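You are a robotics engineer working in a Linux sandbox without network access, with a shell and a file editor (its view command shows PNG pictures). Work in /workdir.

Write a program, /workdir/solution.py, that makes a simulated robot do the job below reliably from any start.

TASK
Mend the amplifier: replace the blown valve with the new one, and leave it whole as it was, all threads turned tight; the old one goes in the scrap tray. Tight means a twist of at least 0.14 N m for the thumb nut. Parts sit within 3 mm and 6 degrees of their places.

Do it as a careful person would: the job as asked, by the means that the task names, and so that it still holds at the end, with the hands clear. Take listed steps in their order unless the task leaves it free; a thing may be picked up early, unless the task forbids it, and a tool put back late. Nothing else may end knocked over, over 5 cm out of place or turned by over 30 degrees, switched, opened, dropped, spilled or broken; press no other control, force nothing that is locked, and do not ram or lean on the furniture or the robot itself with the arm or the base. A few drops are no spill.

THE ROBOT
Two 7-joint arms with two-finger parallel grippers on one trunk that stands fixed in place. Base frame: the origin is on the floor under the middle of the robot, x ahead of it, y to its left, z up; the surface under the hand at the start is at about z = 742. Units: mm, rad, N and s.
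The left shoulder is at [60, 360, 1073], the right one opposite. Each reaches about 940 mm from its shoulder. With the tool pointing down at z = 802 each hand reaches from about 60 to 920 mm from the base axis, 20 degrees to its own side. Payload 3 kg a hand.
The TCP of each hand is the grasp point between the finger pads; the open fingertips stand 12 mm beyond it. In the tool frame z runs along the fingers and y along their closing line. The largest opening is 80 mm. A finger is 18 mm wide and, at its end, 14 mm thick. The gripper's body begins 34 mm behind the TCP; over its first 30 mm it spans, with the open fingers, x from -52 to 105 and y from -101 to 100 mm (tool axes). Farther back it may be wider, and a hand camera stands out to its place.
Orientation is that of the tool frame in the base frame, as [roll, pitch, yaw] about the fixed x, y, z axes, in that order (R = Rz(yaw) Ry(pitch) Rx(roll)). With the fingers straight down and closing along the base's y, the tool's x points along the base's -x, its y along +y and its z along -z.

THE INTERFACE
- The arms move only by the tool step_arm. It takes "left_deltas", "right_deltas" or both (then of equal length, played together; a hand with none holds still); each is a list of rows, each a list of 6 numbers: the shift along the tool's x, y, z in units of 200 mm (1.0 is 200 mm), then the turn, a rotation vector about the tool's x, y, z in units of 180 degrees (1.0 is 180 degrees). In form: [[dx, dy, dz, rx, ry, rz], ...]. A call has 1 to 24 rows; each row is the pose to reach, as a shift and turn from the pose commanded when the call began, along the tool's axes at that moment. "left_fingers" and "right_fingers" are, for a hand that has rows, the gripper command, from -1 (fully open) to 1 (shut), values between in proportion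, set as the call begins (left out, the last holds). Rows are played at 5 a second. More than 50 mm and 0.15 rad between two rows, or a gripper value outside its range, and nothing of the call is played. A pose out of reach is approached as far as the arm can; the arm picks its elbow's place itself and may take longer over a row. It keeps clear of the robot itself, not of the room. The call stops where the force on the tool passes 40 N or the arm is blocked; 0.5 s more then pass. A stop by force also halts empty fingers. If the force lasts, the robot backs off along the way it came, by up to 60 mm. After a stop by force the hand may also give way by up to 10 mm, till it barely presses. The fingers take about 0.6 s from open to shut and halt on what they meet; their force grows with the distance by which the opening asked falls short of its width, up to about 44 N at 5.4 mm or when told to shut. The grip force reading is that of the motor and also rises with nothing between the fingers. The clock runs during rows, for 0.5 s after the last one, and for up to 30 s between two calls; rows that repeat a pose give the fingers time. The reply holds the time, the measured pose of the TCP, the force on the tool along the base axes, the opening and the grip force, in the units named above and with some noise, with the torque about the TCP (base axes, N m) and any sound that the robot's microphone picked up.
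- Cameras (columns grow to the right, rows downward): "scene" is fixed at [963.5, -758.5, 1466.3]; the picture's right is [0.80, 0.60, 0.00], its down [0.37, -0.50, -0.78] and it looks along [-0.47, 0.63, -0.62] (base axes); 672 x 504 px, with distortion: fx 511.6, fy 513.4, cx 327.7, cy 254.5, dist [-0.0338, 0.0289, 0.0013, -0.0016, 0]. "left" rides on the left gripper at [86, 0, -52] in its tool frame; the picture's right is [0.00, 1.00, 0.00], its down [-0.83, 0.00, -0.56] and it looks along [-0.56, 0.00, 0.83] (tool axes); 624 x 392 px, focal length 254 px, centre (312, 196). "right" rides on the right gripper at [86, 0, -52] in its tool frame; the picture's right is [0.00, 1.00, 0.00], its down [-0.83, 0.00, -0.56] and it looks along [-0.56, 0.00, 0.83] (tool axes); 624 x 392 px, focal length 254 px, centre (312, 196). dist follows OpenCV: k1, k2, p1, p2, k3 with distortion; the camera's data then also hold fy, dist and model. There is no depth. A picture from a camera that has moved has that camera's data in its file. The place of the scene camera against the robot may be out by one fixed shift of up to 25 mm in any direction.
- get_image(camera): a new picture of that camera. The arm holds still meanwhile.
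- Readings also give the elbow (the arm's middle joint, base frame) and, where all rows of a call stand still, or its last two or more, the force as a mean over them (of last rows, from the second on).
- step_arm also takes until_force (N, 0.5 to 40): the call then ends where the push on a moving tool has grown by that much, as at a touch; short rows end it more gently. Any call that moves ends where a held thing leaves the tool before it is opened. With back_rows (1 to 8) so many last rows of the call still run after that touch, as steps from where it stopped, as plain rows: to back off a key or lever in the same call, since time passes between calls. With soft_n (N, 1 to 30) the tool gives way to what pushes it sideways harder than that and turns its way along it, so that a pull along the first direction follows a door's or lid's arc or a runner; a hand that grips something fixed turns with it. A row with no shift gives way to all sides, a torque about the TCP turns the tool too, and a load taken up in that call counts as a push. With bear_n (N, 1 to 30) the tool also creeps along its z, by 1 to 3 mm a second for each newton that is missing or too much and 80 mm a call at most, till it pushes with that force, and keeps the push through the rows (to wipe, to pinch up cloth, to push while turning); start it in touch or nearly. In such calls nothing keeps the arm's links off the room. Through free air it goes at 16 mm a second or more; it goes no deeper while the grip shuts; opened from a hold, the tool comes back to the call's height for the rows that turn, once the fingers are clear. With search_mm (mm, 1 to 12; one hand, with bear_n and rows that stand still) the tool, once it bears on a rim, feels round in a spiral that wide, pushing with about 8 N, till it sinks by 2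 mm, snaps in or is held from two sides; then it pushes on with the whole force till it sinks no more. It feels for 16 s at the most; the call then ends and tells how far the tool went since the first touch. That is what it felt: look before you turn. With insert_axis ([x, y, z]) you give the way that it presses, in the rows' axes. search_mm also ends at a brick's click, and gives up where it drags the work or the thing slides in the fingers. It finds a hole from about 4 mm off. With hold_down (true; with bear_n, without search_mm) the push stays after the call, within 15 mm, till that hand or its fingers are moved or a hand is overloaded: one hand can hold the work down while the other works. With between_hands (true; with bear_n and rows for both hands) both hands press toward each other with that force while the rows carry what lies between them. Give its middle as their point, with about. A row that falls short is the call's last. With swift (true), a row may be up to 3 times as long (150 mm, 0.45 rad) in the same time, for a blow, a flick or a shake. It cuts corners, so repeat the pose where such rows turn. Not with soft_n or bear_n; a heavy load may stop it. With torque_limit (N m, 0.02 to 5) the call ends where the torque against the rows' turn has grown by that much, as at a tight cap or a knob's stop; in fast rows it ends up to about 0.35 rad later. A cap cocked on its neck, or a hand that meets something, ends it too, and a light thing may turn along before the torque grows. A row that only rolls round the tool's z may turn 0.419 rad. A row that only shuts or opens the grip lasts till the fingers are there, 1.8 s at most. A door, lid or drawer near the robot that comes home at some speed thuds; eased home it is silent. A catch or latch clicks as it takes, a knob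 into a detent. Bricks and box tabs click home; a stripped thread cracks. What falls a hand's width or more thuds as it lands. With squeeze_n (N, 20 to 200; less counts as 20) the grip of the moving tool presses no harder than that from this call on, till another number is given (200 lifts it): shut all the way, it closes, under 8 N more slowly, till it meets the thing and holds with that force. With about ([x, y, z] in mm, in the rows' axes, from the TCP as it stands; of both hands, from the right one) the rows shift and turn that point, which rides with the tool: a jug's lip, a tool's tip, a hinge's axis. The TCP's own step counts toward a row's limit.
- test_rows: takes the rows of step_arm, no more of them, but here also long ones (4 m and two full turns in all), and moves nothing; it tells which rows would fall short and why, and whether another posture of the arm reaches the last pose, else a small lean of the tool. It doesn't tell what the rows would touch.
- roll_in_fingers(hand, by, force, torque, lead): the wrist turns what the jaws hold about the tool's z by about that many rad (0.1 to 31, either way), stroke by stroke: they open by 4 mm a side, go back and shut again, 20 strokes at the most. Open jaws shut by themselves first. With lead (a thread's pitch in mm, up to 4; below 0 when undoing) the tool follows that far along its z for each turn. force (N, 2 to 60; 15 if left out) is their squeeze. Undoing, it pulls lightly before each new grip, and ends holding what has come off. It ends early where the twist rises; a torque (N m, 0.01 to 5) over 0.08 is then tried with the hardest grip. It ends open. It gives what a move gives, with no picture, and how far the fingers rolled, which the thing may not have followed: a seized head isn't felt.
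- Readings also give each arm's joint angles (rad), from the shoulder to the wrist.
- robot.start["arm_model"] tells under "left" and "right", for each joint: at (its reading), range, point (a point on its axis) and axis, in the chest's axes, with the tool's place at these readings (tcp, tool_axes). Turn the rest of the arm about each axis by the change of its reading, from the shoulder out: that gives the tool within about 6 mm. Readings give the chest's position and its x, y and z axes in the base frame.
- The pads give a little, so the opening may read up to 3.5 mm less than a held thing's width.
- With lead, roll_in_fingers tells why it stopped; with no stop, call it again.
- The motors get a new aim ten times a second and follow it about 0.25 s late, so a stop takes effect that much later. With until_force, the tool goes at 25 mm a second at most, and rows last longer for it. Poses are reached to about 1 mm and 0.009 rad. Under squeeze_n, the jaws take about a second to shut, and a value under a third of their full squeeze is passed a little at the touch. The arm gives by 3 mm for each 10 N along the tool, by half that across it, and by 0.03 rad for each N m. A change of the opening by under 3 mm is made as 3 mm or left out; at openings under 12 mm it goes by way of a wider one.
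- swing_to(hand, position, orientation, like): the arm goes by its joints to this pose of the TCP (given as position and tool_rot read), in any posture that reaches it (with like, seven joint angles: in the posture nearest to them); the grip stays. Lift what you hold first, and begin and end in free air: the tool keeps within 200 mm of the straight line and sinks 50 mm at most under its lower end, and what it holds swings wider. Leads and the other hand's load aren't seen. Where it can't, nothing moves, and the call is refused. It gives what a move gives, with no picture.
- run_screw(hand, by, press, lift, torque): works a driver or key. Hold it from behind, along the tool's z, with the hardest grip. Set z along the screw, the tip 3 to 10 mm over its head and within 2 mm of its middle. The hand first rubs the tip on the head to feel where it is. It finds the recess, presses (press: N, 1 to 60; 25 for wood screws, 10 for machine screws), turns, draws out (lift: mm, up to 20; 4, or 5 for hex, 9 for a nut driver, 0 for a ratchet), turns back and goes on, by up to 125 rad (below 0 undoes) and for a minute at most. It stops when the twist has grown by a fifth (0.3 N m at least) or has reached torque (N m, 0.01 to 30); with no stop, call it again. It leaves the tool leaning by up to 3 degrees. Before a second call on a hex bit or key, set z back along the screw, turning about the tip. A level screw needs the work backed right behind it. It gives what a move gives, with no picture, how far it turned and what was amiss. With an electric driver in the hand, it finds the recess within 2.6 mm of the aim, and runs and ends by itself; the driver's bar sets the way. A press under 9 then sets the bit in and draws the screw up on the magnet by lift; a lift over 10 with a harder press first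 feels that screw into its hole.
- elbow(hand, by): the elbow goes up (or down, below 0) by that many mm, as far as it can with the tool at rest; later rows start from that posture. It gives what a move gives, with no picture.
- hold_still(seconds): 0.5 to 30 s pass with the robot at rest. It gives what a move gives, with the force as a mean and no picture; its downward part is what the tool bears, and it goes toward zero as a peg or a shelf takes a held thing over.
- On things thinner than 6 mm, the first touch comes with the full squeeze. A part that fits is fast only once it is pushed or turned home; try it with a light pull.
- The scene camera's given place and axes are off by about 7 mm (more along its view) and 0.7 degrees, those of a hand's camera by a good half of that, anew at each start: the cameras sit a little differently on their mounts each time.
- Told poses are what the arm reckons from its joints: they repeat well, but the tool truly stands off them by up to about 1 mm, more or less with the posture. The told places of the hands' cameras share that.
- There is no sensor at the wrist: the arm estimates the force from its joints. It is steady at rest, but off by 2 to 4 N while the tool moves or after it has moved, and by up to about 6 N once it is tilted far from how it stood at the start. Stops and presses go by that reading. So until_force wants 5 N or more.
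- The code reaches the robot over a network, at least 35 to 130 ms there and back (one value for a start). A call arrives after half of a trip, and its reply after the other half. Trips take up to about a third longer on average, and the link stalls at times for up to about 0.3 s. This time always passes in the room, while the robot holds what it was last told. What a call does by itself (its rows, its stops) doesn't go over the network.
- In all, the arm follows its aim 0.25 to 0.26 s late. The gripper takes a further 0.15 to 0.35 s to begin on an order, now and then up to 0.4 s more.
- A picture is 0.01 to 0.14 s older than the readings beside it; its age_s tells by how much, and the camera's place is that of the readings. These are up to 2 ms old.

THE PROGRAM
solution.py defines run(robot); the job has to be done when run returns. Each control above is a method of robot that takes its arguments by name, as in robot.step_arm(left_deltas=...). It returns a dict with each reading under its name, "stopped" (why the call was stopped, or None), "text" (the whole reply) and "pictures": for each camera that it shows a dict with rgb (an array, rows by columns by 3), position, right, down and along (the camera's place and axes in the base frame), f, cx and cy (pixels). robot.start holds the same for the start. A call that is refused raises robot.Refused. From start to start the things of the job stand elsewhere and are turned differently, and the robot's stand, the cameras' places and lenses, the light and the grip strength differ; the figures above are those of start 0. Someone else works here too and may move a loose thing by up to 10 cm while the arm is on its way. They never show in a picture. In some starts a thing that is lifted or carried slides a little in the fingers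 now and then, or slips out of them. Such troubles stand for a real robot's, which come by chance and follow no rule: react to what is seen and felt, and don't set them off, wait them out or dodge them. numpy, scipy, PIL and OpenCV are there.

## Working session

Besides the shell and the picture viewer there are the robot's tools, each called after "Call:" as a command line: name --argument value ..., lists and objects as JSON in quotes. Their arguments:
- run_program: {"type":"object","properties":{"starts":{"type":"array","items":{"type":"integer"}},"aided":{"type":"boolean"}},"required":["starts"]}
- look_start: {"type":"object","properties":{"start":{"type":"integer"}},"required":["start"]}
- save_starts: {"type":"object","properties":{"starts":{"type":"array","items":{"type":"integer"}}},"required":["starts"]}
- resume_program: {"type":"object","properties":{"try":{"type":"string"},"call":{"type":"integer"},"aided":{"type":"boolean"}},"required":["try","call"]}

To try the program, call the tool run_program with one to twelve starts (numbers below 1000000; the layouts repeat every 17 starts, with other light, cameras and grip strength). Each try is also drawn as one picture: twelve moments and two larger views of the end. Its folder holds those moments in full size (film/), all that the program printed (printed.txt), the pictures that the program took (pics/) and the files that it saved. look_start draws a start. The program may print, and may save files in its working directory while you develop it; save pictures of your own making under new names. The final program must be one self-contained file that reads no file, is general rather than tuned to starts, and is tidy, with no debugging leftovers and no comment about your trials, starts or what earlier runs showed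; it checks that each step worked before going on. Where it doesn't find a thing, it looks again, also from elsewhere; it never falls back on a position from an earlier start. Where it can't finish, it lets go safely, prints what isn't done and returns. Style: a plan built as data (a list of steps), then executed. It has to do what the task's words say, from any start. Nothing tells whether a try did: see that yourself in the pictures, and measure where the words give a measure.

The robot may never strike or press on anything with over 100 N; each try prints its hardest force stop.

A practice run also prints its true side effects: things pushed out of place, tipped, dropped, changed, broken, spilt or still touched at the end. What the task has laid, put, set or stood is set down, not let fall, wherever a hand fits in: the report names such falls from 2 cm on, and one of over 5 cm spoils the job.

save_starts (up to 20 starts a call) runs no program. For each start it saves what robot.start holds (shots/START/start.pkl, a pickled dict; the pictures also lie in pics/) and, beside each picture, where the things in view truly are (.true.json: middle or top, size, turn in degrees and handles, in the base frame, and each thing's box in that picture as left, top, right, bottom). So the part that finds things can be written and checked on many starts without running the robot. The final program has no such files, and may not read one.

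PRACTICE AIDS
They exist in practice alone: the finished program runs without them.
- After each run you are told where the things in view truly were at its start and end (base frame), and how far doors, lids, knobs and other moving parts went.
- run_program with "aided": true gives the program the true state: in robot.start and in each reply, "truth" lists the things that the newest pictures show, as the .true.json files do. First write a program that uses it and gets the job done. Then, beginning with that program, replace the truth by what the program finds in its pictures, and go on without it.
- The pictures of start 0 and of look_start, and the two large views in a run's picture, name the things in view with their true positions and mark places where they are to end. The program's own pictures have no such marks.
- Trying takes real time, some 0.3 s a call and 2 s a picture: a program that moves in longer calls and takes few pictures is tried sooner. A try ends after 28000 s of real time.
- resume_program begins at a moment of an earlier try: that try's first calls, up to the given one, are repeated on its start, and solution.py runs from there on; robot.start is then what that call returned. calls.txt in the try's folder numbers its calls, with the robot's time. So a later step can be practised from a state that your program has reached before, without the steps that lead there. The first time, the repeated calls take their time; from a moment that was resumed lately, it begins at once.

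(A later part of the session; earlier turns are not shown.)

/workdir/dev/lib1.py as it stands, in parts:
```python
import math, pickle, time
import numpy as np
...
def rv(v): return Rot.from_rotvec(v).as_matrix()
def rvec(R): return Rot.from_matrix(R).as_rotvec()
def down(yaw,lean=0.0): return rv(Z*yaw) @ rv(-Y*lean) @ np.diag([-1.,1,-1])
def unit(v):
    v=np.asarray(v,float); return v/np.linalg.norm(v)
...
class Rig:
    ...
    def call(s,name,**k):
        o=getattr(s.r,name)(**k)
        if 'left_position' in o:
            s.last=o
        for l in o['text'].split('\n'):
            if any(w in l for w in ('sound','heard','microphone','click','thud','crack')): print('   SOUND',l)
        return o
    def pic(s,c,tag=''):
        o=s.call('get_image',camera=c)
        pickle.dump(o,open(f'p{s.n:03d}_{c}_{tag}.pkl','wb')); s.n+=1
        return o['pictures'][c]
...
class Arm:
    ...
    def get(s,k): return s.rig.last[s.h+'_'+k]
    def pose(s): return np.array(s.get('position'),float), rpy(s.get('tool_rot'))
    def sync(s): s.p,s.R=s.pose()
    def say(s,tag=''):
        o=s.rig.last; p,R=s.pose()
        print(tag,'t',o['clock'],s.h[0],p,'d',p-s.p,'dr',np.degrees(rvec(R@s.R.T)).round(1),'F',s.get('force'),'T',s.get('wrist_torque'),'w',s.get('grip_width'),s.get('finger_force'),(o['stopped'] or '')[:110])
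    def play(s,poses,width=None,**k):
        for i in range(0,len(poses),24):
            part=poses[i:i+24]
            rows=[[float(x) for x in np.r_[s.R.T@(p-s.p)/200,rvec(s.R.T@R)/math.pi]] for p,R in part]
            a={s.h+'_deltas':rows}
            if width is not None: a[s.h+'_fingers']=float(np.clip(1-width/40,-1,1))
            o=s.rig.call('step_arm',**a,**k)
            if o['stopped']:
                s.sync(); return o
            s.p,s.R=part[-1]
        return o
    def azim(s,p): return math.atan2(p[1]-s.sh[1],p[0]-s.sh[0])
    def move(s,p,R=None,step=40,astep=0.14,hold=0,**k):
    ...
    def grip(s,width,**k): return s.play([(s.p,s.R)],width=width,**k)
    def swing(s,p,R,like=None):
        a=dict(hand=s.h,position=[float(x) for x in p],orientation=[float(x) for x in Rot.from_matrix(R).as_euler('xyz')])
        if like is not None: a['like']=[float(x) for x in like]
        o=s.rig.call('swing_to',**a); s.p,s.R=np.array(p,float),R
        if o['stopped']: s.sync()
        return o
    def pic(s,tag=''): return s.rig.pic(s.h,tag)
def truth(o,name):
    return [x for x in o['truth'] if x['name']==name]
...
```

```bash
cd /workdir; cat > dev/e6.py <<'E'
def short(o): return ' | '.join(l.replace('left_','') for l in o['text'].split('\n') if not any(l.startswith(w) for w in ['right_','chest','left_elbow','left joints','left_joint','left_force','left_pos','left_tool','left_mean','left_finger']))
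def run(robot):
    g=Rig(robot); a=g.left
    nuts=sorted([np.array(t['centre']) for t in truth(robot.start,'thumb nut')],key=lambda p:-p[1])
    n=nuts[0].copy(); n[2]=901.5; az=a.azim(n)-0.7
    def T():
        a.pic(); return min(g.T('thumb nut'),key=lambda t:np.linalg.norm(np.array(t[0])-a.p))
    a.move(n+Z*50,down(az),width=34); a.move(n,step=10); print(T())
    def stroke(ang,sq,**k):
        a.move(n,down(az+ang/2)); a.grip(0,squeeze_n=sq); t0=a.get('wrist_torque')[2]; ff=a.get('finger_force')
        m=math.ceil(abs(ang)/0.1)
        o=a.play([(n,down(az+ang/2-ang*t)) for t in np.arange(1,m+1)/m],**k); t1=a.get('wrist_torque')[2]; dr=rvec(a.pose()[1]@down(az+ang/2).T)[2]
        g.call('hold_still',seconds=1); t2=a.get('wrist_torque')[2]
        a.grip(34); t3=a.get('wrist_torque')[2]
        print('stroke',ang,sq,ff,k,'T',t0,t1,t2,t3,'turned',round(math.degrees(dr)),T(),(o['stopped'] or '')[:100])
    stroke(-1.5,30)
    for tq in (0.05,0.1,0.14,0.2):
        a.move(n,down(az))
        o=g.call('roll_in_fingers',hand='left',by=2.0,force=20,torque=tq,lead=1.0); a.sync(); print(tq,short(o),T())
    stroke(-1.5,44); 
    for sq in (20,20,20,30,30,200,200,200): stroke(1.0,sq)
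    stroke(-1.5,200); stroke(-0.5,200)
    for tq in (0.1,0.1,0.15,0.2,0.3): stroke(1.5,200,torque_limit=tq)
    for tq in (0.3,0.5,1.0):
        a.move(n,down(az))
        o=g.call('roll_in_fingers',hand='left',by=2.0,force=20,torque=tq,lead=1.0); a.sync(); print(tq,short(o),T())
    a.move(n+Z*50)
E
cat dev/lib1.py dev/e6.py > solution.py
```

```text
(no output)
```

Call:
run_program --starts '[6]' --aided true

```text
start 6: the program ran to its end; ended at 261 s after 127 calls; force stops 0; side effects: none; picture: runs/008_start6/film.png
truly, at the start (base frame, mm): valve amplifier middle [760.0, 212.0, 817.0], turned -82.0 degrees; valve cage middle [774.0, 161.0, 856.0], turned -82.0 degrees; new valve middle [582.0, -348.0, 762.0], turned 77.0 degrees; thumb nut middle [765.0, 223.0, 893.0], turned -82.0 degrees; thumb nut middle [782.0, 100.0, 893.0], turned -82.0 degrees; blown valve middle [774.0, 161.0, 842.0], turned -82.0 degrees; scrap tray top [524.0, -178.0, 754.0], turned -21.0 degrees; finger guard middle [616.0, 278.0, 755.0], turned -90.0 degrees; scrap tray middle [524.0, -178.0, 762.0], turned -21.0 degrees; guard rest middle [617.0, 280.0, 747.0], turned -90.0 degrees; pickup ring middle [497.0, 271.0, 744.0], turned -90.0 degrees; pickup ring middle [497.0, 347.0, 744.0], turned -90.0 degrees; tailpiece middle [507.0, 205.0, 747.0], turned -90.0 degrees; polish bottle middle [420.0, -30.0, 792.0], turned -90.0 degrees; plywood job board middle [461.0, -317.0, 754.0], turned -90.0 degrees; fret oil bottle middle [351.0, -30.0, 783.0], turned -90.0 degrees
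truly, at the end (base frame, mm): valve amplifier middle [760.0, 212.0, 817.0], turned -82.0 degrees; valve cage middle [773.0, 161.0, 856.0], turned -82.0 degrees; new valve middle [582.0, -348.0, 762.0], turned 77.0 degrees; thumb nut middle [765.0, 223.0, 893.0], turned -109.0 degrees; thumb nut middle [782.0, 100.0, 893.0], turned -82.0 degrees; blown valve middle [773.0, 161.0, 842.0], turned -82.0 degrees; scrap tray top [524.0, -178.0, 754.0], turned -21.0 degrees; finger guard middle [616.0, 278.0, 755.0], turned -90.0 degrees; guard rest middle [617.0, 280.0, 747.0], turned -90.0 degrees; tailpiece middle [507.0, 205.0, 747.0], turned -90.0 degrees; orange duster middle [570.0, 32.0, 762.0], its own corners [[619.0, 64.0, 741.0], [645.0, -8.0, 743.0], [525.0, 62.0, 771.0], [505.0, 105.0, 741.0]], 20% lying open; pickup ring middle [497.0, 271.0, 744.0], turned -90.0 degrees; pickup ring middle [497.0, 347.0, 744.0], turned -90.0 degrees; scrap tray middle [524.0, -178.0, 762.0], turned -21.0 degrees; polish bottle middle [420.0, -30.0, 792.0], turned -90.0 degrees; plywood job board middle [461.0, -317.0, 754.0], turned -90.0 degrees
ip_width: 34.2 | fingers rolled: 2.007 | strokes: 4 ([765.0, 223.0, 893.0], -102.0, 0)
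stroke -1.5 44 39.2 {} T -0.07 -0.02 -0.03 -0.06 turned 86 ([765.0, 223.0, 894.0], -15.0, 0) 
stroke 1.0 20 18.4 {} T -0.07 -0.02 0.02 0.0 turned -57 ([765.0, 223.0, 893.0], -73.0, 0) 
stroke 1.0 20 19.3 {} T -0.03 0.07 0.02 -0.06 turned -57 ([765.0, 223.0, 893.0], -103.0, 0) 
stroke 1.0 20 18.7 {} T -0.09 0.15 0.12 0.07 turned -57 ([765.0, 223.0, 893.0], -104.0, 0) 
stroke 1.0 30 26.7 {} T -0.03 0.1 0.05 -0.03 turned -57 ([765.0, 223.0, 893.0], -107.0, 0) 
stroke 1.0 30 26.4 {} T -0.09 0.16 0.03 -0.08 turned -57 ([765.0, 223.0, 893.0], -107.0, 0) 
stroke 1.0 200 39.4 {} T 0.07 -0.04 -0.13 -0.23 turned -57 ([765.0, 223.0, 893.0], -115.0, 0) 
stroke 1.0 200 39.1 {} T -0.11 0.31 0.25 0.15 turned -57 ([765.0, 223.0, 893.0], -115.0, 0) 
stroke 1.0 200 39.1 {} T -0.08 0.2 0.05 0.02 turned -57 ([765.0, 223.0, 893.0], -116.0, 0) 
stroke -1.5 200 39.0 {} T 0.0 -0.07 -0.11 -0.09 turned 86 ([765.0, 223.0, 894.0], -46.0, 0) 
stroke -0.5 200 38.8 {} T -0.02 -0.02 -0.02 -0.04 turned 29 ([765.0, 223.0, 894.0], -18.0, 0) 
stroke 1.5 200 38.7 {'torque_limit': 0.1} T 0.15 0.06 -0.02 -0.02 turned -86 ([765.0, 223.0, 893.0], -95.0, 0) 
stroke 1.5 200 38.7 {'torque_limit': 0.1} T 0.06 -0.22 -0.2 -0.19 turned 0 ([765.0, 223.0, 893.0], -92.0, 0) stopped in row 2 (left hand): the torque grew by the amount asked; the commanded pose is now the mea
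stroke 1.5 200 38.9 {'torque_limit': 0.15} T -0.2 0.09 0.07 0.12 turned -3 ([765.0, 223.0, 893.0], -88.0, 0) stopped in row 2 (left hand): the torque grew by the amount asked; the commanded pose is now the mea
stroke 1.5 200 39.3 {'torque_limit': 0.2} T -0.04 0.1 0.17 0.19 turned -18 ([765.0, 223.0, 893.0], -98.0, 0) stopped in row 4 (left hand): the torque grew by the amount asked; the commanded pose is now the mea
stroke 1.5 200 39.3 {'torque_limit': 0.3} T -0.01 -0.04 0.08 0.04 turned -29 ([765.0, 223.0, 893.0], -108.0, 0) stopped in row 6 (left hand): the torque grew by the amount asked; the commanded pose is now the mea
0.3 clock: 235.3 | wrist_torque: [-0.13, 0.22, -0.08] | grip_width: 34.2 | fingers rolled: 2.007 | strokes: 2 ([765.0, 223.0, 893.0], -108.0, 0)
0.5 clock: 247.6 | wrist_torque: [-0.04, 0.15, -0.21] | grip_width: 34.2 | fingers rolled: 2.007 | strokes: 2 ([765.0, 223.0, 893.0], -109.0, 0)
1.0 clock: 259.8 | wrist_torque: [0.14, -0.19, -0.09] | grip_width: 34.5 | fingers rolled: 2.007 | strokes: 2 ([765.0, 223.0, 893.0], -109.0, 0)
```

```bash
cd /workdir; head -7 runs/008_start6/printed.txt; head -8 runs/007_start16/printed.txt
```

```text
([765.0, 223.0, 893.0], -82.0, 0)
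stroke -1.5 30 26.2 {} T 0.05 0.08 0.08 0.06 turned 86 ([765.0, 223.0, 894.0], 3.0, 0) 
0.05 clock: 31.1 | wrist_torque: [-0.02, -0.07, 0.03] | grip_width: 34.5 | fingers rolled: 1.222 | strokes: 3 | stopped: the twist at the wrist rose to the torque asked for ([765.0, 223.0, 893.0], -76.0, 0)
0.1 clock: 46.3 | wrist_torque: [-0.07, 0.13, 0.06] | grip_width: 33.8 | fingers rolled: 0.209 | strokes: 2 | stopped: the twist at the wrist rose to the torque asked for ([765.0, 223.0, 893.0], -97.0, 0)
0.14 clock: 59.9 | wrist_torque: [-0.08, 0.16, 0.02] | grip_width: 33.5 | fingers rolled: 0.209 | strokes: 2 | stopped: the twist at the wrist rose to the torque asked for ([765.0, 223.0, 893.0], -100.0, 0)
0.2 clock: 87.1 | wrist_torque: [-0.01, 0.05, -0.02] | grip_width: 34.2 | fingers rolled: 2.007 | strokes: 4 ([765.0, 223.0, 893.0], -102.0, 0)
stroke -1.5 44 39.2 {} T -0.07 -0.02 -0.03 -0.06 turned 86 ([765.0, 223.0, 894.0], -15.0, 0) 
 t 241.2 l [902.  235.  916.9] d [ 0.   1.  -0.1] dr [ 0.1  0.3 -0.5] F [0.9, 1.6, 0.7] T [-0.22, -0.03, 0.1] w 20.6 22.4 
       ([902.0, 235.0, 909.0], 39.0, 1)
 t 243.3 l [901.7 234.  907.1] d [0. 0. 0.] dr [0. 0. 0.] F [-0.4, 2.1, 1.3] T [-0.28, 0.02, -0.11] w 20.6 22.7 stopped in row 7 (left hand): the force on the tool changed by as much as was asked; the commanded pose now li
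       ([902.0, 234.0, 899.0], 38.0, 0)
 t 244.1 l [901.6 234.  907.1] d [-0.1  0.   1.5] dr [0.1 0.1 0. ] F [-0.2, 2.5, 2.6] T [-0.24, 0.04, -0.08] w 20.6 22.4 
0 0.01 [901.6 233.9 906.9] [-1.9, 0.5, 4.4]
       ([902.0, 234.0, 899.0], -51.0, 0)
1 0.14 [902.  233.4 904.9] [1.8, -2.5, -1.5]
```

```bash
cd /workdir
cat > dev/ik.py <<'E'
import pickle,sys
sys.path.insert(0,'/workdir/dev')
from lib1 import *
M=pickle.load(open('/workdir/shots/0/start.pkl','rb'))['arm_model']
def fk(h,q):
    m=M[h]; R=np.eye(3); t=np.array([0,0,1073.]); P=[];A=[]
    for i in range(7):
        p=np.array(m['point'][i]); a=unit(m['axis'][i]); P.append(R@p+t); A.append(R@a)
        r=rv(a*(q[i]-m['at'][i])); t=t+R@(p-r@p); R=R@r
    return R@np.array(m['tcp'])+t, R@np.array(m['tool_axes']).T, np.array(P),np.array(A)
def ik(h,p,R,q,qn=None):
    q=np.array(q,float); lo,hi=np.array(M[h]['range']).T
    for it in range(300):
        pc,Rc,P,A=fk(h,q); e=np.r_[(p-pc)/300,rvec(R@Rc.T)]
        J=np.vstack([np.cross(A,pc-P).T/300,A.T]); Ji=J.T@np.linalg.inv(J@J.T+1e-4*np.eye(6))
        dq=Ji@e
        if qn is not None and it<200: dq+=0.1*(np.eye(7)-Ji@J)@((np.array(qn)-q)*np.array([1,1,1,1,1,1,0]))
        q=q+dq/max(1,np.abs(dq).max()/0.2)
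    return q,np.linalg.norm(e),P
if __name__=='__main__':
    qn=[0.2,0,0.1,2.0,0,1.2,0]
    for H in ([470,0,1020],[520,0,1000],[450,0,950]):
      H=np.array(H,float); print(H)
      for nm,h,p,R in [('Lax up','left',H+Y*22,np.array([Z,-X,-Y]).T),('Lax camfront','left',H+Y*22,np.array([X,Z,-Y]).T),('Lax camback','left',H+Y*22,np.array([-X,-Z,-Y]).T),('Lax down','left',H+Y*22,np.array([-Z,X,-Y]).T),('Rax up','right',H-Y*22,np.array([Z,X,Y]).T),('Rside','right',H-Y*20,down(math.pi/2))]:
        q,e,P=ik(h,p,R,[0.2,0,0.1,2,0,1.2,-0.5],qn); print('  ',nm,q,round(e,4),'elbow',P[3].round(),'wrist',P[5].round())
E
python3 dev/ik.py
```

```text
[ 470.    0. 1020.]
   Lax up [0.17 0.11 0.18 2.48 1.86 1.38 0.53] 0.0 elbow [ 171.  326. 1378.] wrist [ 426.  229. 1096.]
   Lax camfront [ 2.08 -0.9  -1.63  2.46  1.45  0.61 -4.25] 0.0 elbow [ 254.  537. 1267.] wrist [ 431.  229. 1099.]
   Lax camback [ 0.17  0.11  0.18  2.48  1.86  1.38 -1.05] 0.0 elbow [ 171.  326. 1378.] wrist [ 426.  229. 1096.]
   Lax down [ 0.17  0.11  0.18  2.48  1.86  1.38 -2.62] 0.0 elbow [ 171.  326. 1378.] wrist [ 426.  229. 1096.]
   Rax up [0.17 0.11 0.18 2.48 1.86 1.38 0.53] 0.0 elbow [ 171. -326. 1378.] wrist [ 426. -229. 1096.]
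   Rside [ 0.4   0.01  0.3   2.19 -0.    0.94 -0.87] 0.0 elbow [ 127. -306. 1388.] wrist [ 402.  -76. 1227.]
[ 520.    0. 1000.]
   Lax up [0.07 0.27 0.24 2.32 1.8  1.36 0.53] 0.0 elbow [ 219.  329. 1356.] wrist [ 476.  229. 1076.]
   Lax camfront [ 0.07  0.27  0.24  2.32  1.8   1.36 -4.18] 0.0 elbow [ 219.  329. 1356.] wrist [ 476.  229. 1076.]
   Lax camback [ 0.07  0.27  0.24  2.32  1.8   1.36 -1.04] 0.0 elbow [ 219.  329. 1356.] wrist [ 476.  229. 1076.]
   Lax down [ 0.07  0.27  0.24  2.32  1.8   1.36 -2.61] 0.0 elbow [ 219.  329. 1356.] wrist [ 476.  229. 1076.]
   Rax up [0.07 0.27 0.24 2.32 1.8  1.36 0.53] 0.0 elbow [ 219. -329. 1356.] wrist [ 476. -229. 1076.]
   Rside [ 0.38  0.15  0.26  2.07 -0.05  0.92 -0.9 ] 0.0 elbow [ 170. -293. 1373.] wrist [ 451.  -75. 1207.]
[450.   0. 950.]
   Lax up [0.09 0.27 0.26 2.49 1.87 1.38 0.35] 0.0 elbow [ 218.  324. 1356.] wrist [ 420.  229. 1033.]
   Lax camfront [ 2.1  -1.35 -1.72  2.51  1.15  0.29 -4.29] 0.0 elbow [ 287.  587. 1130.] wrist [ 414.  229. 1030.]
   Lax camback [ 0.09  0.27  0.26  2.49  1.87  1.38 -1.22] 0.0 elbow [ 219.  324. 1356.] wrist [ 420.  229. 1033.]
   Lax down [ 0.09  0.27  0.26  2.49  1.87  1.38 -2.79] 0.0 elbow [ 219.  324. 1356.] wrist [ 420.  229. 1033.]
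   Rax up [0.09 0.27 0.26 2.49 1.87 1.38 0.35] 0.0 elbow [ 219. -324. 1356.] wrist [ 420. -229. 1033.]
   Rside [ 0.41  0.08  0.31  2.31 -0.04  0.75 -0.83] 0.0 elbow [ 146. -295. 1381.] wrist [ 385.  -80. 1157.]
```

```bash
cd /workdir; cat > dev/e7.py <<'E'
def run(robot):
    g=Rig(robot); a=g.left
    nuts=sorted([np.array(t['centre']) for t in truth(robot.start,'thumb nut')],key=lambda p:-p[1])
    c=np.array(truth(robot.start,'valve cage')[0]['centre']); yaw=math.radians(truth(robot.start,'valve cage')[0]['yaw'])+math.pi/2
    g.right.move([400,-420,1100],down(0))
    half=math.radians(75)
    for n,spot in zip(nuts,([620,-90],[620,-140])):
        n=n.copy(); n[2]=902; az=a.azim(n)-0.5
        a.move(n+Z*60,down(az-half),width=34); a.move(n,step=10)
        for k in range(20):
            a.grip(0,squeeze_n=25); p=a.p; dz=2*half/(2*math.pi)
            a.play([(p+Z*t*dz,down(az-half+2*half*t)) for t in np.arange(1,9)/8]); p=a.p
            if k>10:
                z=a.pose()[0][2]; a.move(p+Z*3,hold=1); print(k,a.pose()[0][2]-z)
                if a.pose()[0][2]-z>1.5: break
                a.move(p)
            a.grip(34); a.play([(p,down(az+half-2*half*t)) for t in np.arange(1,9)/8])
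        a.move(a.p+Z*15,step=5); a.pic('nutheld')
        a.move(a.p*[1,1,0]+Z*980,down(az)); a.move(spot+[980]); a.pic('park'); a.move(spot+[775]); a.pic('park')
        a.move(spot+[745],step=3,until_force=6); a.say('set'); a.grip(40); a.move(spot+[800]); a.pic('parked'); print(g.T('thumb nut')); a.move(spot+[980])
    c[2]=893
    a.move(c+Z*90,down(yaw),width=66); a.pic('cage')
    a.move(c+Z*50,down(yaw-math.pi/2)); a.move(c,step=10); a.say(); a.grip(0,squeeze_n=30); a.say('cage'); a.pic('cagegrip')
    a.move(c+Z*20,step=4); a.say(); a.pic('cageup'); a.move(c+Z*110,step=15); a.say(); a.pic('cageup'); print(g.T('valve cage'))
    a.move([420,-220,1003]); a.move([420,-220,850]); a.move([420,-220,820],step=3,until_force=6); a.say('set'); a.grip(70); a.move([420,-220,900]); a.pic('cageparked'); print(g.T('valve cage')); a.move([420,-220,1000])
    c[2]=866
    a.move(c+Z*100,down(yaw),width=50); a.pic('valve')
    a.move(c+Z*40); a.pic('valve'); a.move(c,step=10); a.say(); a.pic('valve')
    a.grip(0,squeeze_n=30); a.say('valve'); a.pic('valvegrip')
    for k in range(8):
        a.move(a.p+Z*3,hold=2); a.say(); a.pic('pull'); print(g.T('blown valve'),g.T('valve amplifier'))
    a.move(c+Z*40); a.pic('socket'); a.move(c+Z*70); a.pic('socket')
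E
cat dev/lib1.py dev/e7.py > solution.py
```

```text
(no output)
```

Call:
run_program --starts '[6]' --aided true

```text
start 6: the program ran to its end; ended at 309 s after 204 calls; force stops 0; side effects: blown valve is still touched; picture: runs/009_start6/film.png
truly, at the start (base frame, mm): valve amplifier middle [760.0, 212.0, 817.0], turned -82.0 degrees; valve cage middle [774.0, 161.0, 856.0], turned -82.0 degrees; new valve middle [582.0, -348.0, 762.0], turned 77.0 degrees; thumb nut middle [765.0, 223.0, 893.0], turned -82.0 degrees; thumb nut middle [782.0, 100.0, 893.0], turned -82.0 degrees; blown valve middle [774.0, 161.0, 842.0], turned -82.0 degrees; scrap tray top [524.0, -178.0, 754.0], turned -21.0 degrees; finger guard middle [616.0, 278.0, 755.0], turned -90.0 degrees; scrap tray middle [524.0, -178.0, 762.0], turned -21.0 degrees; guard rest middle [617.0, 280.0, 747.0], turned -90.0 degrees; pickup ring middle [497.0, 271.0, 744.0], turned -90.0 degrees; pickup ring middle [497.0, 347.0, 744.0], turned -90.0 degrees; tailpiece middle [507.0, 205.0, 747.0], turned -90.0 degrees; polish bottle middle [420.0, -30.0, 792.0], turned -90.0 degrees; plywood job board middle [461.0, -317.0, 754.0], turned -90.0 degrees; fret oil bottle middle [351.0, -30.0, 783.0], turned -90.0 degrees
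truly, at the end (base frame, mm): valve amplifier middle [760.0, 212.0, 817.0], turned -82.0 degrees; valve cage middle [420.0, -219.0, 798.0], turned -83.0 degrees; new valve middle [582.0, -348.0, 762.0], turned 77.0 degrees; thumb nut middle [620.0, -90.0, 748.0], turned -146.0 degrees; thumb nut middle [619.0, -141.0, 748.0], turned -155.0 degrees; blown valve middle [774.0, 162.0, 911.0], turned -82.0 degrees; scrap tray top [514.0, -182.0, 754.0], turned -24.0 degrees; finger guard middle [616.0, 278.0, 755.0], turned -90.0 degrees; guard rest middle [617.0, 280.0, 747.0], turned -90.0 degrees; orange duster middle [570.0, 32.0, 762.0], its own corners [[619.0, 64.0, 741.0], [645.0, -8.0, 743.0], [525.0, 62.0, 771.0], [505.0, 105.0, 741.0]], 20% lying open; tailpiece middle [507.0, 205.0, 747.0], turned -90.0 degrees; pickup ring middle [497.0, 271.0, 744.0], turned -90.0 degrees; plywood job board middle [461.0, -317.0, 754.0], turned -90.0 degrees; pickup ring middle [497.0, 347.0, 744.0], turned -90.0 degrees; pick tin middle [428.0, 45.0, 770.0], turned -90.0 degrees; polish bottle middle [420.0, -30.0, 792.0], turned -90.0 degrees
 [773.4 160.6 893.4] d [-0.6 -0.4  0.4] dr [0.3 0.1 0.1] F [0.0, -0.2, 3.3] T [0.11, -0.04, 0.31] w 45.5 26.8 
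 t 275.6 l [773.2 160.8 914. ] d [-0.8 -0.2  1. ] dr [0.3 0.1 0.1] F [0.3, -0.4, 1.8] T [0.1, 0.18, -0.08] w 45.5 27.7 
 t 277.5 l [ 773.4  160.7 1003.8] d [-0.6 -0.3  0.8] dr [0.3 0.2 0.1] F [1.1, -0.7, 1.3] T [0.12, 0.11, -0.18] w 45.5 27.0 
[([773.0, 161.0, 966.0], -82.0, 0)]
set t 284.6 l [ 420.4 -220.3  835.4] d [0. 0. 0.] dr [0. 0. 0.] F [-1.3, 0.3, 2.0] T [0.04, 0.12, 0.17] w 45.5 27.3 stopped in row 7 (left hand): the force on the tool changed by as much as was asked; the commanded pose now li
[([420.0, -219.0, 798.0], -83.0, 0)]
 t 294.4 l [771.7 162.9 865.2] d [-2.3  1.9 -0.8] dr [-0.2  0.1  0.4] F [-0.9, 0.6, 2.1] T [-0.01, -0.09, -0.03] w 49.5 0.0 
valve t 296.2 l [771.8 161.9 865.2] d [-2.2  0.9 -0.8] dr [-0.2  0.1  0.4] F [1.1, -0.5, 2.4] T [-0.29, -0.05, 0.0] w 28.5 26.4 
 t 297.5 l [771.6 161.9 865.3] d [-2.4  0.9 -3.7] dr [-0.2  0.1  0.4] F [2.9, -1.0, -2.3] T [-0.31, -0.12, 0.0] w 28.5 26.8 
[([773.0, 162.0, 842.0], -82.0, 1)] [([760.0, 212.0, 817.0], -82.0, 0)]
 t 298.8 l [771.8 161.9 865.3] d [-2.2  0.9 -6.7] dr [-0.1  0.4  0.4] F [1.4, -1.2, -6.2] T [-0.33, 0.0, 0.07] w 28.5 26.7 
[([773.0, 162.0, 842.0], -82.0, 1)] [([760.0, 212.0, 817.0], -82.0, 0)]
 t 300.2 l [771.3 161.9 866.6] d [-2.7  0.9 -8.4] dr [-0.2  0.5  0.4] F [0.6, -0.8, -8.8] T [-0.26, -0.22, -0.01] w 28.5 27.1 
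[([773.0, 162.0, 843.0], -82.0, 1)] [([760.0, 212.0, 817.0], -82.0, 0)]
 t 301.5 l [770.9 161.9 868.5] d [-3.1  0.9 -9.5] dr [-0.2  0.5  0.4] F [1.2, -2.8, -10.6] T [-0.26, -0.02, -0.08] w 28.5 26.9 
[([773.0, 162.0, 845.0], -82.0, 1)] [([760.0, 212.0, 817.0], -82.0, 0)]
   SOUND heard: pop
 t 302.9 l [771.5 162.6 880.1] d [-2.5  1.6 -0.9] dr [0.  0.4 0.4] F [-0.3, -0.7, 2.3] T [-0.02, -0.03, -0.06] w 28.5 26.7 
[([773.0, 162.0, 856.0], -82.0, 1)] [([760.0, 212.0, 817.0], -82.0, 0)]
 t 304.2 l [771.5 162.6 883.3] d [-2.5  1.6 -0.7] dr [0.  0.4 0.4] F [-0.4, 1.2, 2.3] T [-0.2, -0.05, -0.08] w 28.5 26.7 
[([773.0, 162.0, 860.0], -82.0, 1)] [([760.0, 212.0, 817.0], -82.0, 0)]
 t 305.6 l [771.6 162.6 886. ] d [-2.4  1.6 -1. ] dr [0.  0.4 0.4] F [-0.1, 0.6, 2.4] T [-0.03, 0.12, -0.16] w 28.5 26.8 
[([773.0, 162.0, 862.0], -82.0, 1)] [([760.0, 212.0, 817.0], -82.0, 0)]
 t 306.9 l [771.3 162.6 889. ] d [-2.7  1.6 -1. ] dr [0.  0.4 0.4] F [-1.6, 0.0, 1.7] T [-0.05, -0.11, -0.14] w 28.5 26.6 
[([773.0, 162.0, 865.0], -82.0, 1)] [([760.0, 212.0, 817.0], -82.0, 0)]
```

```bash
cd /workdir; cat > dev/show.py <<'E'
import sys,pickle,glob,numpy as np
from PIL import Image, ImageDraw
def load(f):
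    o=pickle.load(open(f,'rb')); return list(o['pictures'].values())[0],o
if __name__=='__main__':
    run,cols,scale,gam=sys.argv[1],int(sys.argv[2]),float(sys.argv[3]),float(sys.argv[4]); rest=sys.argv[5:]; crop=None
    if ',' in rest[0]: crop=tuple(int(x) for x in rest[0].split(',')); rest=rest[1:]
    ims=[]
    for k in rest:
        f=glob.glob(f'runs/{run}*/p{int(k):03d}*.pkl')[0]; im=Image.fromarray(load(f)[0]['rgb']).point(lambda v:255*(v/255)**gam)
        if crop: im=im.crop(crop)
        im=im.resize((int(im.width*scale),int(im.height*scale)),Image.BICUBIC); ImageDraw.Draw(im).text((2,2),f.split('/')[-1],fill=(255,255,0)); ims.append(im)
    w=max(i.width for i in ims);h=max(i.height for i in ims)
    W=Image.new('RGB',(w*cols,h*((len(ims)+cols-1)//cols)))
    for k,i in enumerate(ims): W.paste(i,(w*(k%cols),h*(k//cols)))
    W.save('v/a.png')
E
ls runs/009_start6/*.pkl | xargs -n1 basename | tr '\n' ' '; head -20 runs/009_start6/printed.txt | cut -c1-200;  python3 dev/show.py 009 3 1.7 0.7 140,100,490,392 3 10 11 12 14 16 20 24 25
```

```text
p000_left_nutheld.pkl p001_left_park.pkl p002_left_park.pkl p003_left_parked.pkl p004_left_nutheld.pkl p005_left_park.pkl p006_left_park.pkl p007_left_parked.pkl p008_left_cage.pkl p009_left_cagegrip.pkl p010_left_cageup.pkl p011_left_cageup.pkl p012_left_cageparked.pkl p013_left_valve.pkl p014_left_valve.pkl p015_left_valve.pkl p016_left_valvegrip.pkl p017_left_pull.pkl p018_left_pull.pkl p019_left_pull.pkl p020_left_pull.pkl p021_left_pull.pkl p022_left_pull.pkl p023_left_pull.pkl p024_left_pull.pkl p025_left_socket.pkl p026_left_socket.pkl 11 0.0
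12 0.0
13 0.0
14 3.2000000000000455
set t 129.2 l [621.  -89.8 757.2] d [0. 0. 0.] dr [0. 0. 0.] F [0.9, -0.1, 2.6] T [0.13, 0.26, 0.09] w 20.5 20.5 stopped in row 8 (left hand): the force on the tool changed by as much as was asked; th
[([620.0, -90.0, 748.0], -146.0, 0), ([782.0, 100.0, 893.0], -82.0, 0)]
11 0.0
12 0.0
13 0.0
14 2.7999999999999545
set t 261.1 l [ 619.5 -140.4  757.2] d [0. 0. 0.] dr [0. 0. 0.] F [1.1, 0.1, 2.8] T [-0.01, 0.09, 0.12] w 20.5 21.1 stopped in row 9 (left hand): the force on the tool changed by as much as was asked;
[([620.0, -90.0, 748.0], -146.0, 0), ([619.0, -141.0, 748.0], -155.0, 0)]
 t 272.2 l [773.4 160.6 893.2] d [-0.6 -0.4  0.2] dr [0.3 0.2 0.1] F [-0.1, -0.2, 3.3] T [0.11, -0.05, 0.3] w 65.5 0.0 
cage t 273.9 l [773.4 160.6 893.4] d [-0.6 -0.4  0.4] dr [0.3 0.1 0.1] F [0.0, -0.2, 3.3] T [0.11, -0.04, 0.31] w 45.5 26.8 
 t 275.6 l [773.2 160.8 914. ] d [-0.8 -0.2  1. ] dr [0.3 0.1 0.1] F [0.3, -0.4, 1.8] T [0.1, 0.18, -0.08] w 45.5 27.7 
 t 277.5 l [ 773.4  160.7 1003.8] d [-0.6 -0.3  0.8] dr [0.3 0.2 0.1] F [1.1, -0.7, 1.3] T [0.12, 0.11, -0.18] w 45.5 27.0 
[([773.0, 161.0, 966.0], -82.0, 0)]
set t 284.6 l [ 420.4 -220.3  835.4] d [0. 0. 0.] dr [0. 0. 0.] F [-1.3, 0.3, 2.0] T [0.04, 0.12, 0.17] w 45.5 27.3 stopped in row 7 (left hand): the force on the tool changed by as much as was asked;
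[([420.0, -219.0, 798.0], -83.0, 0)]
 t 294.4 l [771.7 162.9 865.2] d [-2.3  1.9 -0.8] dr [-0.2  0.1  0.4] F [-0.9, 0.6, 2.1] T [-0.01, -0.09, -0.03] w 49.5 0.0 
```

View /workdir/v/a.png

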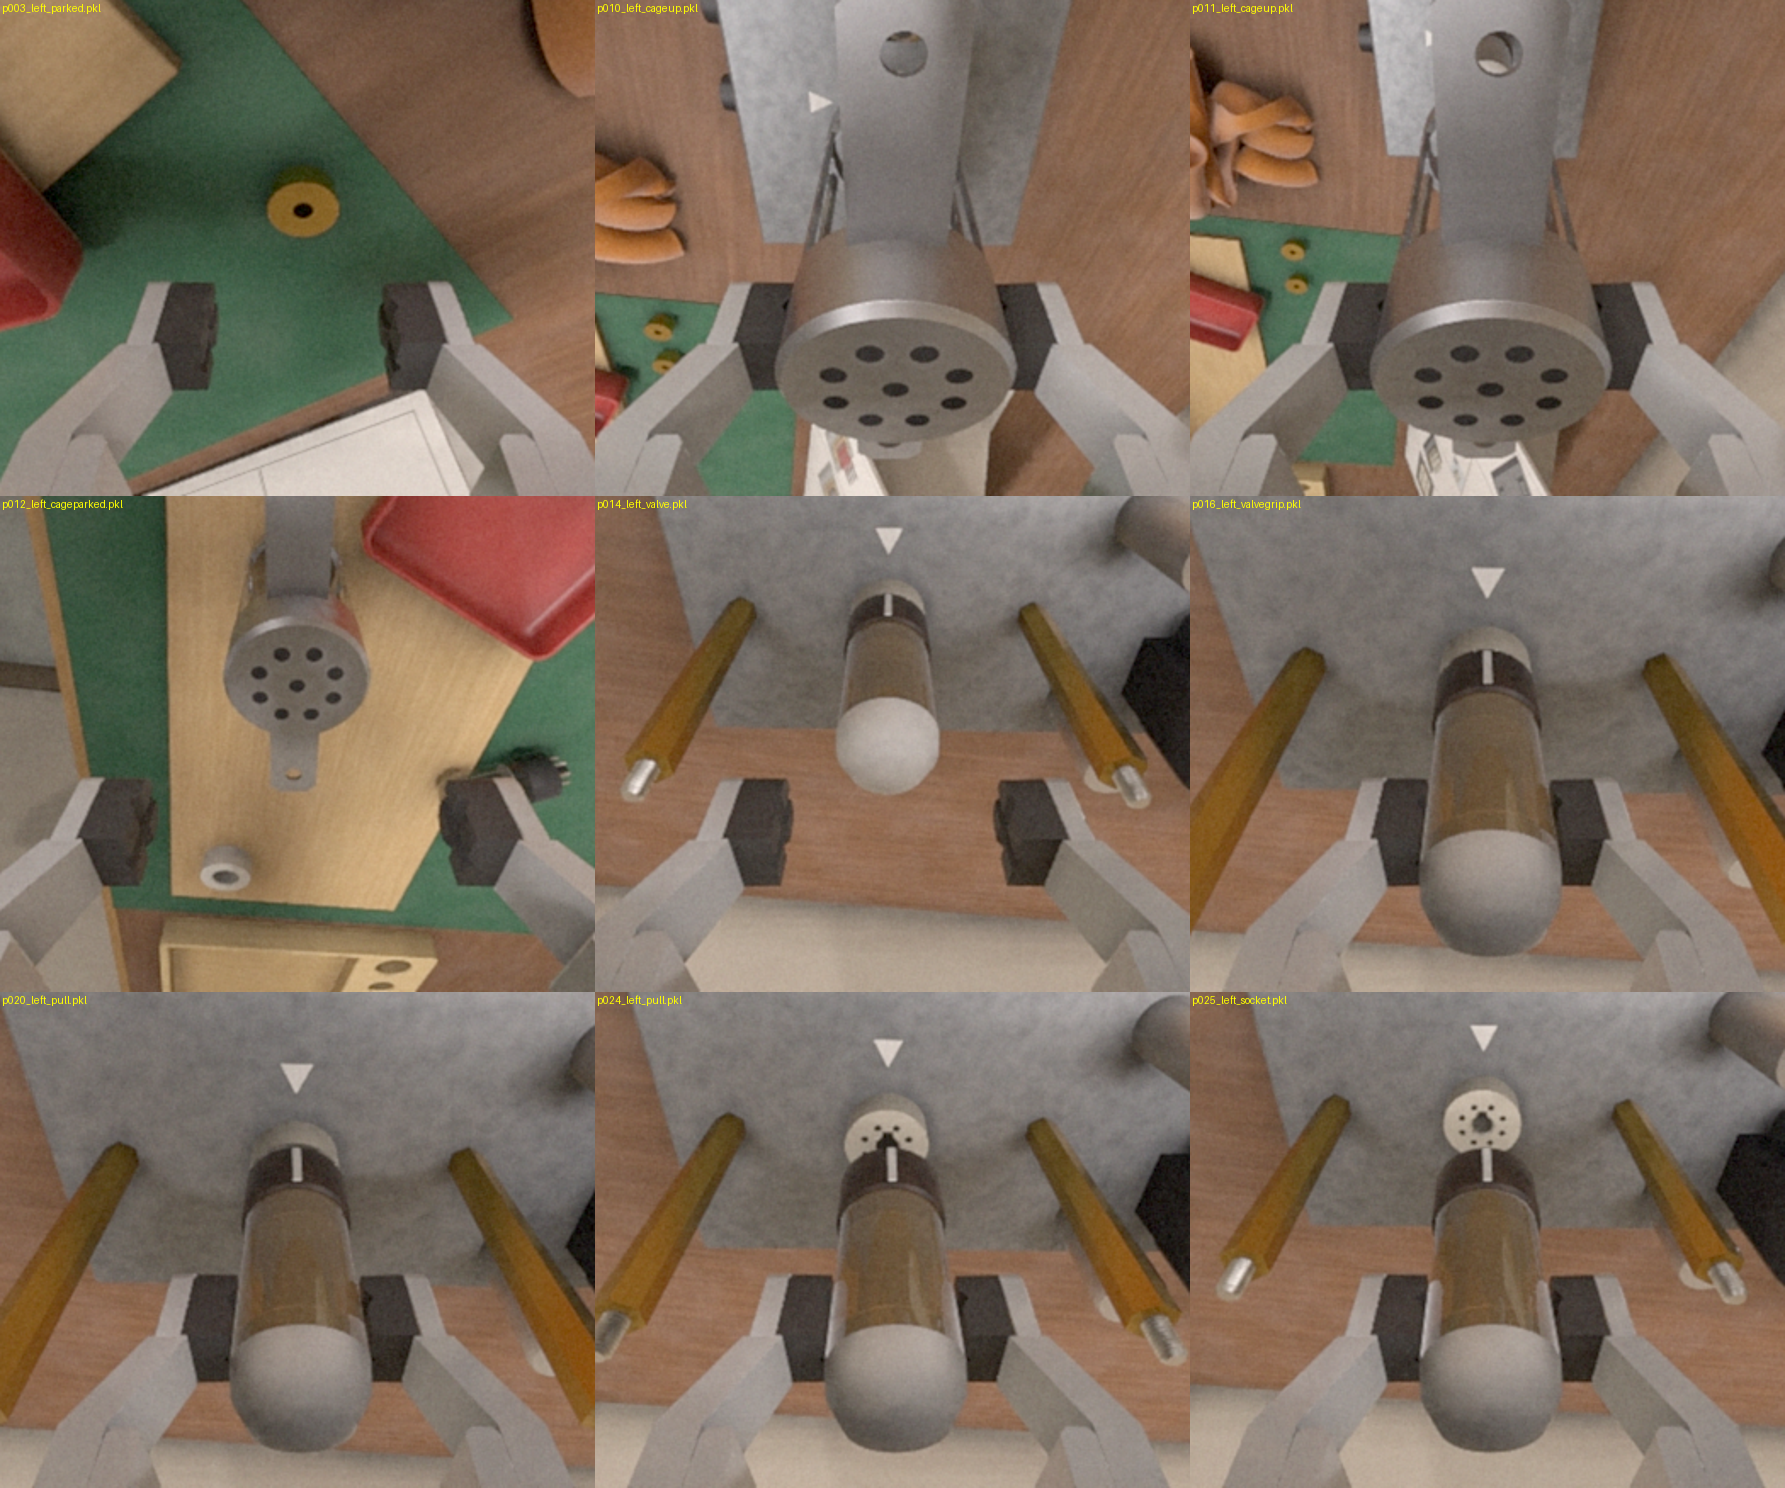

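```bash
cd /workdir
python3 - <<'E'
import re
s=open('/workdir/dev/lib1.py').read()
s=s.replace("""                s.sync(); return o
            s.p,s.R=part[-1]""","""                m=re.search(r'stopped in row (\\d+)',o['stopped'])
                if m and "row's line" in o['stopped']:
                    j=min(int(m.group(1)),len(part))-1; p1,R1=part[j]; d=p1-s.p
                    t=float(np.clip((s.pose()[0]-s.p)@d/max(d@d,1e-9),0,1))
                    s.p,s.R=s.p+d*t,s.R@rv(rvec(s.R.T@R1)*t)
                else: s.sync()
                return o
            s.p,s.R=part[-1]""").replace("import math, pickle, time","import math, pickle, time, re")
open('/workdir/dev/lib1.py','w').write(s)
E
cat > dev/e8.py <<'E'
def run(robot):
    g=Rig(robot); a=g.left
    yaw=math.radians(8); c=np.array([772.,162,0])
    for dx,dy,da in [(0,0,0),(1,0,0),(0,2,0),(-2,0,0),(3,0,0),(0,0,5),(0,0,-10),(0,0,15),(0,0,25)]:
        p=c+[dx,dy,890]; R=down(yaw+math.radians(da))
        a.move(p,R,step=5); a.move(p-Z*30,step=2,until_force=7); z1=a.pose()[0].copy(); f1=a.get('force')
        a.move(a.p-Z*30,step=2,until_force=22); a.pic()
        print((dx,dy,da),z1,f1,'->',a.pose()[0],a.get('force'),a.p[2].round(1),g.T('blown valve'),g.T('valve amplifier'))
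        a.move(p,step=4)
E
cat dev/lib1.py dev/e8.py > solution.py
```

```text
(no output)
```

Call:
resume_program --try "009_start6" --call 204 --aided true

```text
start 6: the program ran to its end; ended at 391 s after 45 calls; force stops 0; side effects: blown valve is still touched; picture: runs/010_start6/film.png
truly, at the start (base frame, mm): valve amplifier middle [760.0, 212.0, 817.0], turned -82.0 degrees; valve cage middle [774.0, 161.0, 856.0], turned -82.0 degrees; new valve middle [582.0, -348.0, 762.0], turned 77.0 degrees; thumb nut middle [765.0, 223.0, 893.0], turned -82.0 degrees; thumb nut middle [782.0, 100.0, 893.0], turned -82.0 degrees; blown valve middle [774.0, 161.0, 842.0], turned -82.0 degrees; scrap tray top [524.0, -178.0, 754.0], turned -21.0 degrees; finger guard middle [616.0, 278.0, 755.0], turned -90.0 degrees; scrap tray middle [524.0, -178.0, 762.0], turned -21.0 degrees; guard rest middle [617.0, 280.0, 747.0], turned -90.0 degrees; pickup ring middle [497.0, 271.0, 744.0], turned -90.0 degrees; pickup ring middle [497.0, 347.0, 744.0], turned -90.0 degrees; tailpiece middle [507.0, 205.0, 747.0], turned -90.0 degrees; polish bottle middle [420.0, -30.0, 792.0], turned -90.0 degrees; plywood job board middle [461.0, -317.0, 754.0], turned -90.0 degrees; fret oil bottle middle [351.0, -30.0, 783.0], turned -90.0 degrees
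truly, at the end (base frame, mm): valve amplifier middle [760.0, 212.0, 817.0], turned -82.0 degrees; valve cage middle [420.0, -219.0, 798.0], turned -83.0 degrees; new valve middle [582.0, -348.0, 762.0], turned 77.0 degrees; thumb nut middle [620.0, -90.0, 748.0], turned -146.0 degrees; thumb nut middle [619.0, -141.0, 748.0], turned -155.0 degrees; blown valve middle [773.0, 162.0, 870.0], turned -61.0 degrees; scrap tray top [514.0, -182.0, 754.0], turned -24.0 degrees; finger guard middle [616.0, 278.0, 755.0], turned -90.0 degrees; guard rest middle [617.0, 280.0, 747.0], turned -90.0 degrees; orange duster middle [570.0, 32.0, 762.0], its own corners [[619.0, 64.0, 741.0], [645.0, -8.0, 743.0], [525.0, 62.0, 771.0], [505.0, 105.0, 741.0]], 20% lying open; tailpiece middle [507.0, 205.0, 747.0], turned -90.0 degrees; pickup ring middle [497.0, 271.0, 744.0], turned -90.0 degrees; pickup ring middle [497.0, 347.0, 744.0], turned -90.0 degrees; plywood job board middle [461.0, -317.0, 754.0], turned -90.0 degrees; pick tin middle [428.0, 45.0, 770.0], turned -90.0 degrees; polish bottle middle [420.0, -30.0, 792.0], turned -90.0 degrees
   SOUND heard: snap
(0, 0, 0) [771.8 161.9 875.8] [-1.2, 0.1, 2.4] -> [774.4 161.7 865. ] [3.5, 0.0, 1.2] 865.0 [([775.0, 161.0, 842.0], -83.0, 2)] [([760.0, 212.0, 817.0], -82.0, 0)]
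   SOUND heard: pop
   SOUND heard: snap
(1, 0, 0) [772.5 161.6 875.8] [-1.1, 0.0, 1.9] -> [775.2 161.9 864.9] [2.8, -1.4, 0.7] 864.9 [([776.0, 161.0, 842.0], -83.0, 3)] [([760.0, 212.0, 817.0], -82.0, 0)]
   SOUND heard: pop
   SOUND heard: snap
(0, 2, 0) [772.9 162.7 870. ] [0.7, 0.7, 1.7] -> [774.2 162.3 863.9] [3.6, -1.9, 1.1] 863.9 [([775.0, 162.0, 842.0], -83.0, 2)] [([760.0, 212.0, 817.0], -82.0, 0)]
   SOUND heard: pop
   SOUND heard: snap
(-2, 0, 0) [770.8 161.9 869.8] [0.8, 0.2, 0.7] -> [772.4 161.3 863.2] [4.5, 0.7, 0.4] 863.2 [([774.0, 161.0, 842.0], -84.0, 0)] [([760.0, 212.0, 817.0], -82.0, 0)]
   SOUND heard: pop
(3, 0, 0) [776.  161.5 876.3] [0.0, -1.2, 1.6] -> [776.3 161.  876. ] [-0.6, -0.1, 2.8] 876.0 [([778.0, 161.0, 855.0], -84.0, 0)] [([760.0, 212.0, 817.0], -82.0, 0)]
   SOUND heard: snap
(0, 0, 5) [772.4 161.  868.9] [0.1, 0.3, 0.9] -> [774.4 161.4 862.9] [2.2, -0.5, 2.2] 862.9 [([775.0, 161.0, 842.0], -79.0, 2)] [([760.0, 212.0, 817.0], -82.0, 0)]
   SOUND heard: pop
   SOUND heard: snap
(0, 0, -10) [772.1 161.8 873.6] [0.3, 0.0, 3.2] -> [774.1 161.3 862.4] [3.3, -0.6, 2.0] 862.4 [([775.0, 161.0, 842.0], -94.0, 2)] [([760.0, 212.0, 817.0], -82.0, 0)]
   SOUND heard: pop
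   SOUND heard: snap
(0, 0, 15) [771.6 161.2 872.9] [-0.5, 1.0, 1.7] -> [773.1 161.4 862.2] [2.5, -0.6, -4.7] 862.2 [([774.0, 161.0, 842.0], -70.0, 0)] [([760.0, 212.0, 817.0], -82.0, 0)]
   SOUND heard: pop
(0, 0, 25) [771.9 161.3 872.3] [-1.1, -0.4, 1.8] -> [773.9 161.9 869.5] [1.3, 2.2, 2.5] 869.5 [([775.0, 162.0, 849.0], -61.0, 1)] [([760.0, 212.0, 817.0], -82.0, 0)]
```

```bash
cd /workdir
cat > dev/e9.py <<'E'
H=np.array([500,0,1030.]); QA=[.07,.27,.24,2.32,1.8,1.36,-1.04]; QS=[.38,.15,.26,2.07,-.05,.92,-.9]
def axial(a,roll=0): return np.array([-X,-Z*a.side,-Y*a.side]).T@rv(Z*roll)
def run(robot):
    g=Rig(robot); L=g.left; R=g.right
    def T(n): print('   ',n,g.T(n))
    L.move(L.p*[1,1,0]+Z*1030); L.move([560,200,1060])
    L.swing(H+Y*24,axial(L),QA); L.say('Lswing'); print(L.get('joint angles')); L.pic('old'); T('blown valve')
    R.grip(50); R.swing(H-Y*20+Z*70,down(math.pi/2),QS); R.say('Rswing'); print(R.get('joint angles')); R.pic('old'); g.pic('scene')
    R.move(H-Y*20,step=12,until_force=8); R.say(); R.pic('old')
    R.grip(0,squeeze_n=30); R.say('Rgrip'); L.say(); L.grip(50); R.say(); L.move(L.p+Y*70); R.pic('oldheld'); T('blown valve')
    L.move(L.p+Y*150)
    t=truth(robot.start,'scrap tray'); tp=np.array([514,-182,750.]); ty=math.radians(-24+180)
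    Rt=down(ty-math.pi); c=tp+Rt[:,0]*20
    R.move(c+Z*200,Rt); R.pic('tray'); R.move(c+Z*40); R.move(c,step=3,until_force=6); R.say('tray'); R.grip(42); R.move(c+Z*120); R.pic('tray'); T('blown valve')
    v=np.array([582,-348,762.]); 
    R.move(v+Z*150,down(0),width=80); R.pic('new'); print(truth(g.last,'new valve'))
    R.move(v+Z*80,down(math.radians(77+90))); R.pic('new')
E
cat dev/lib1.py dev/e9.py > solution.py
```

```text
(no output)
```

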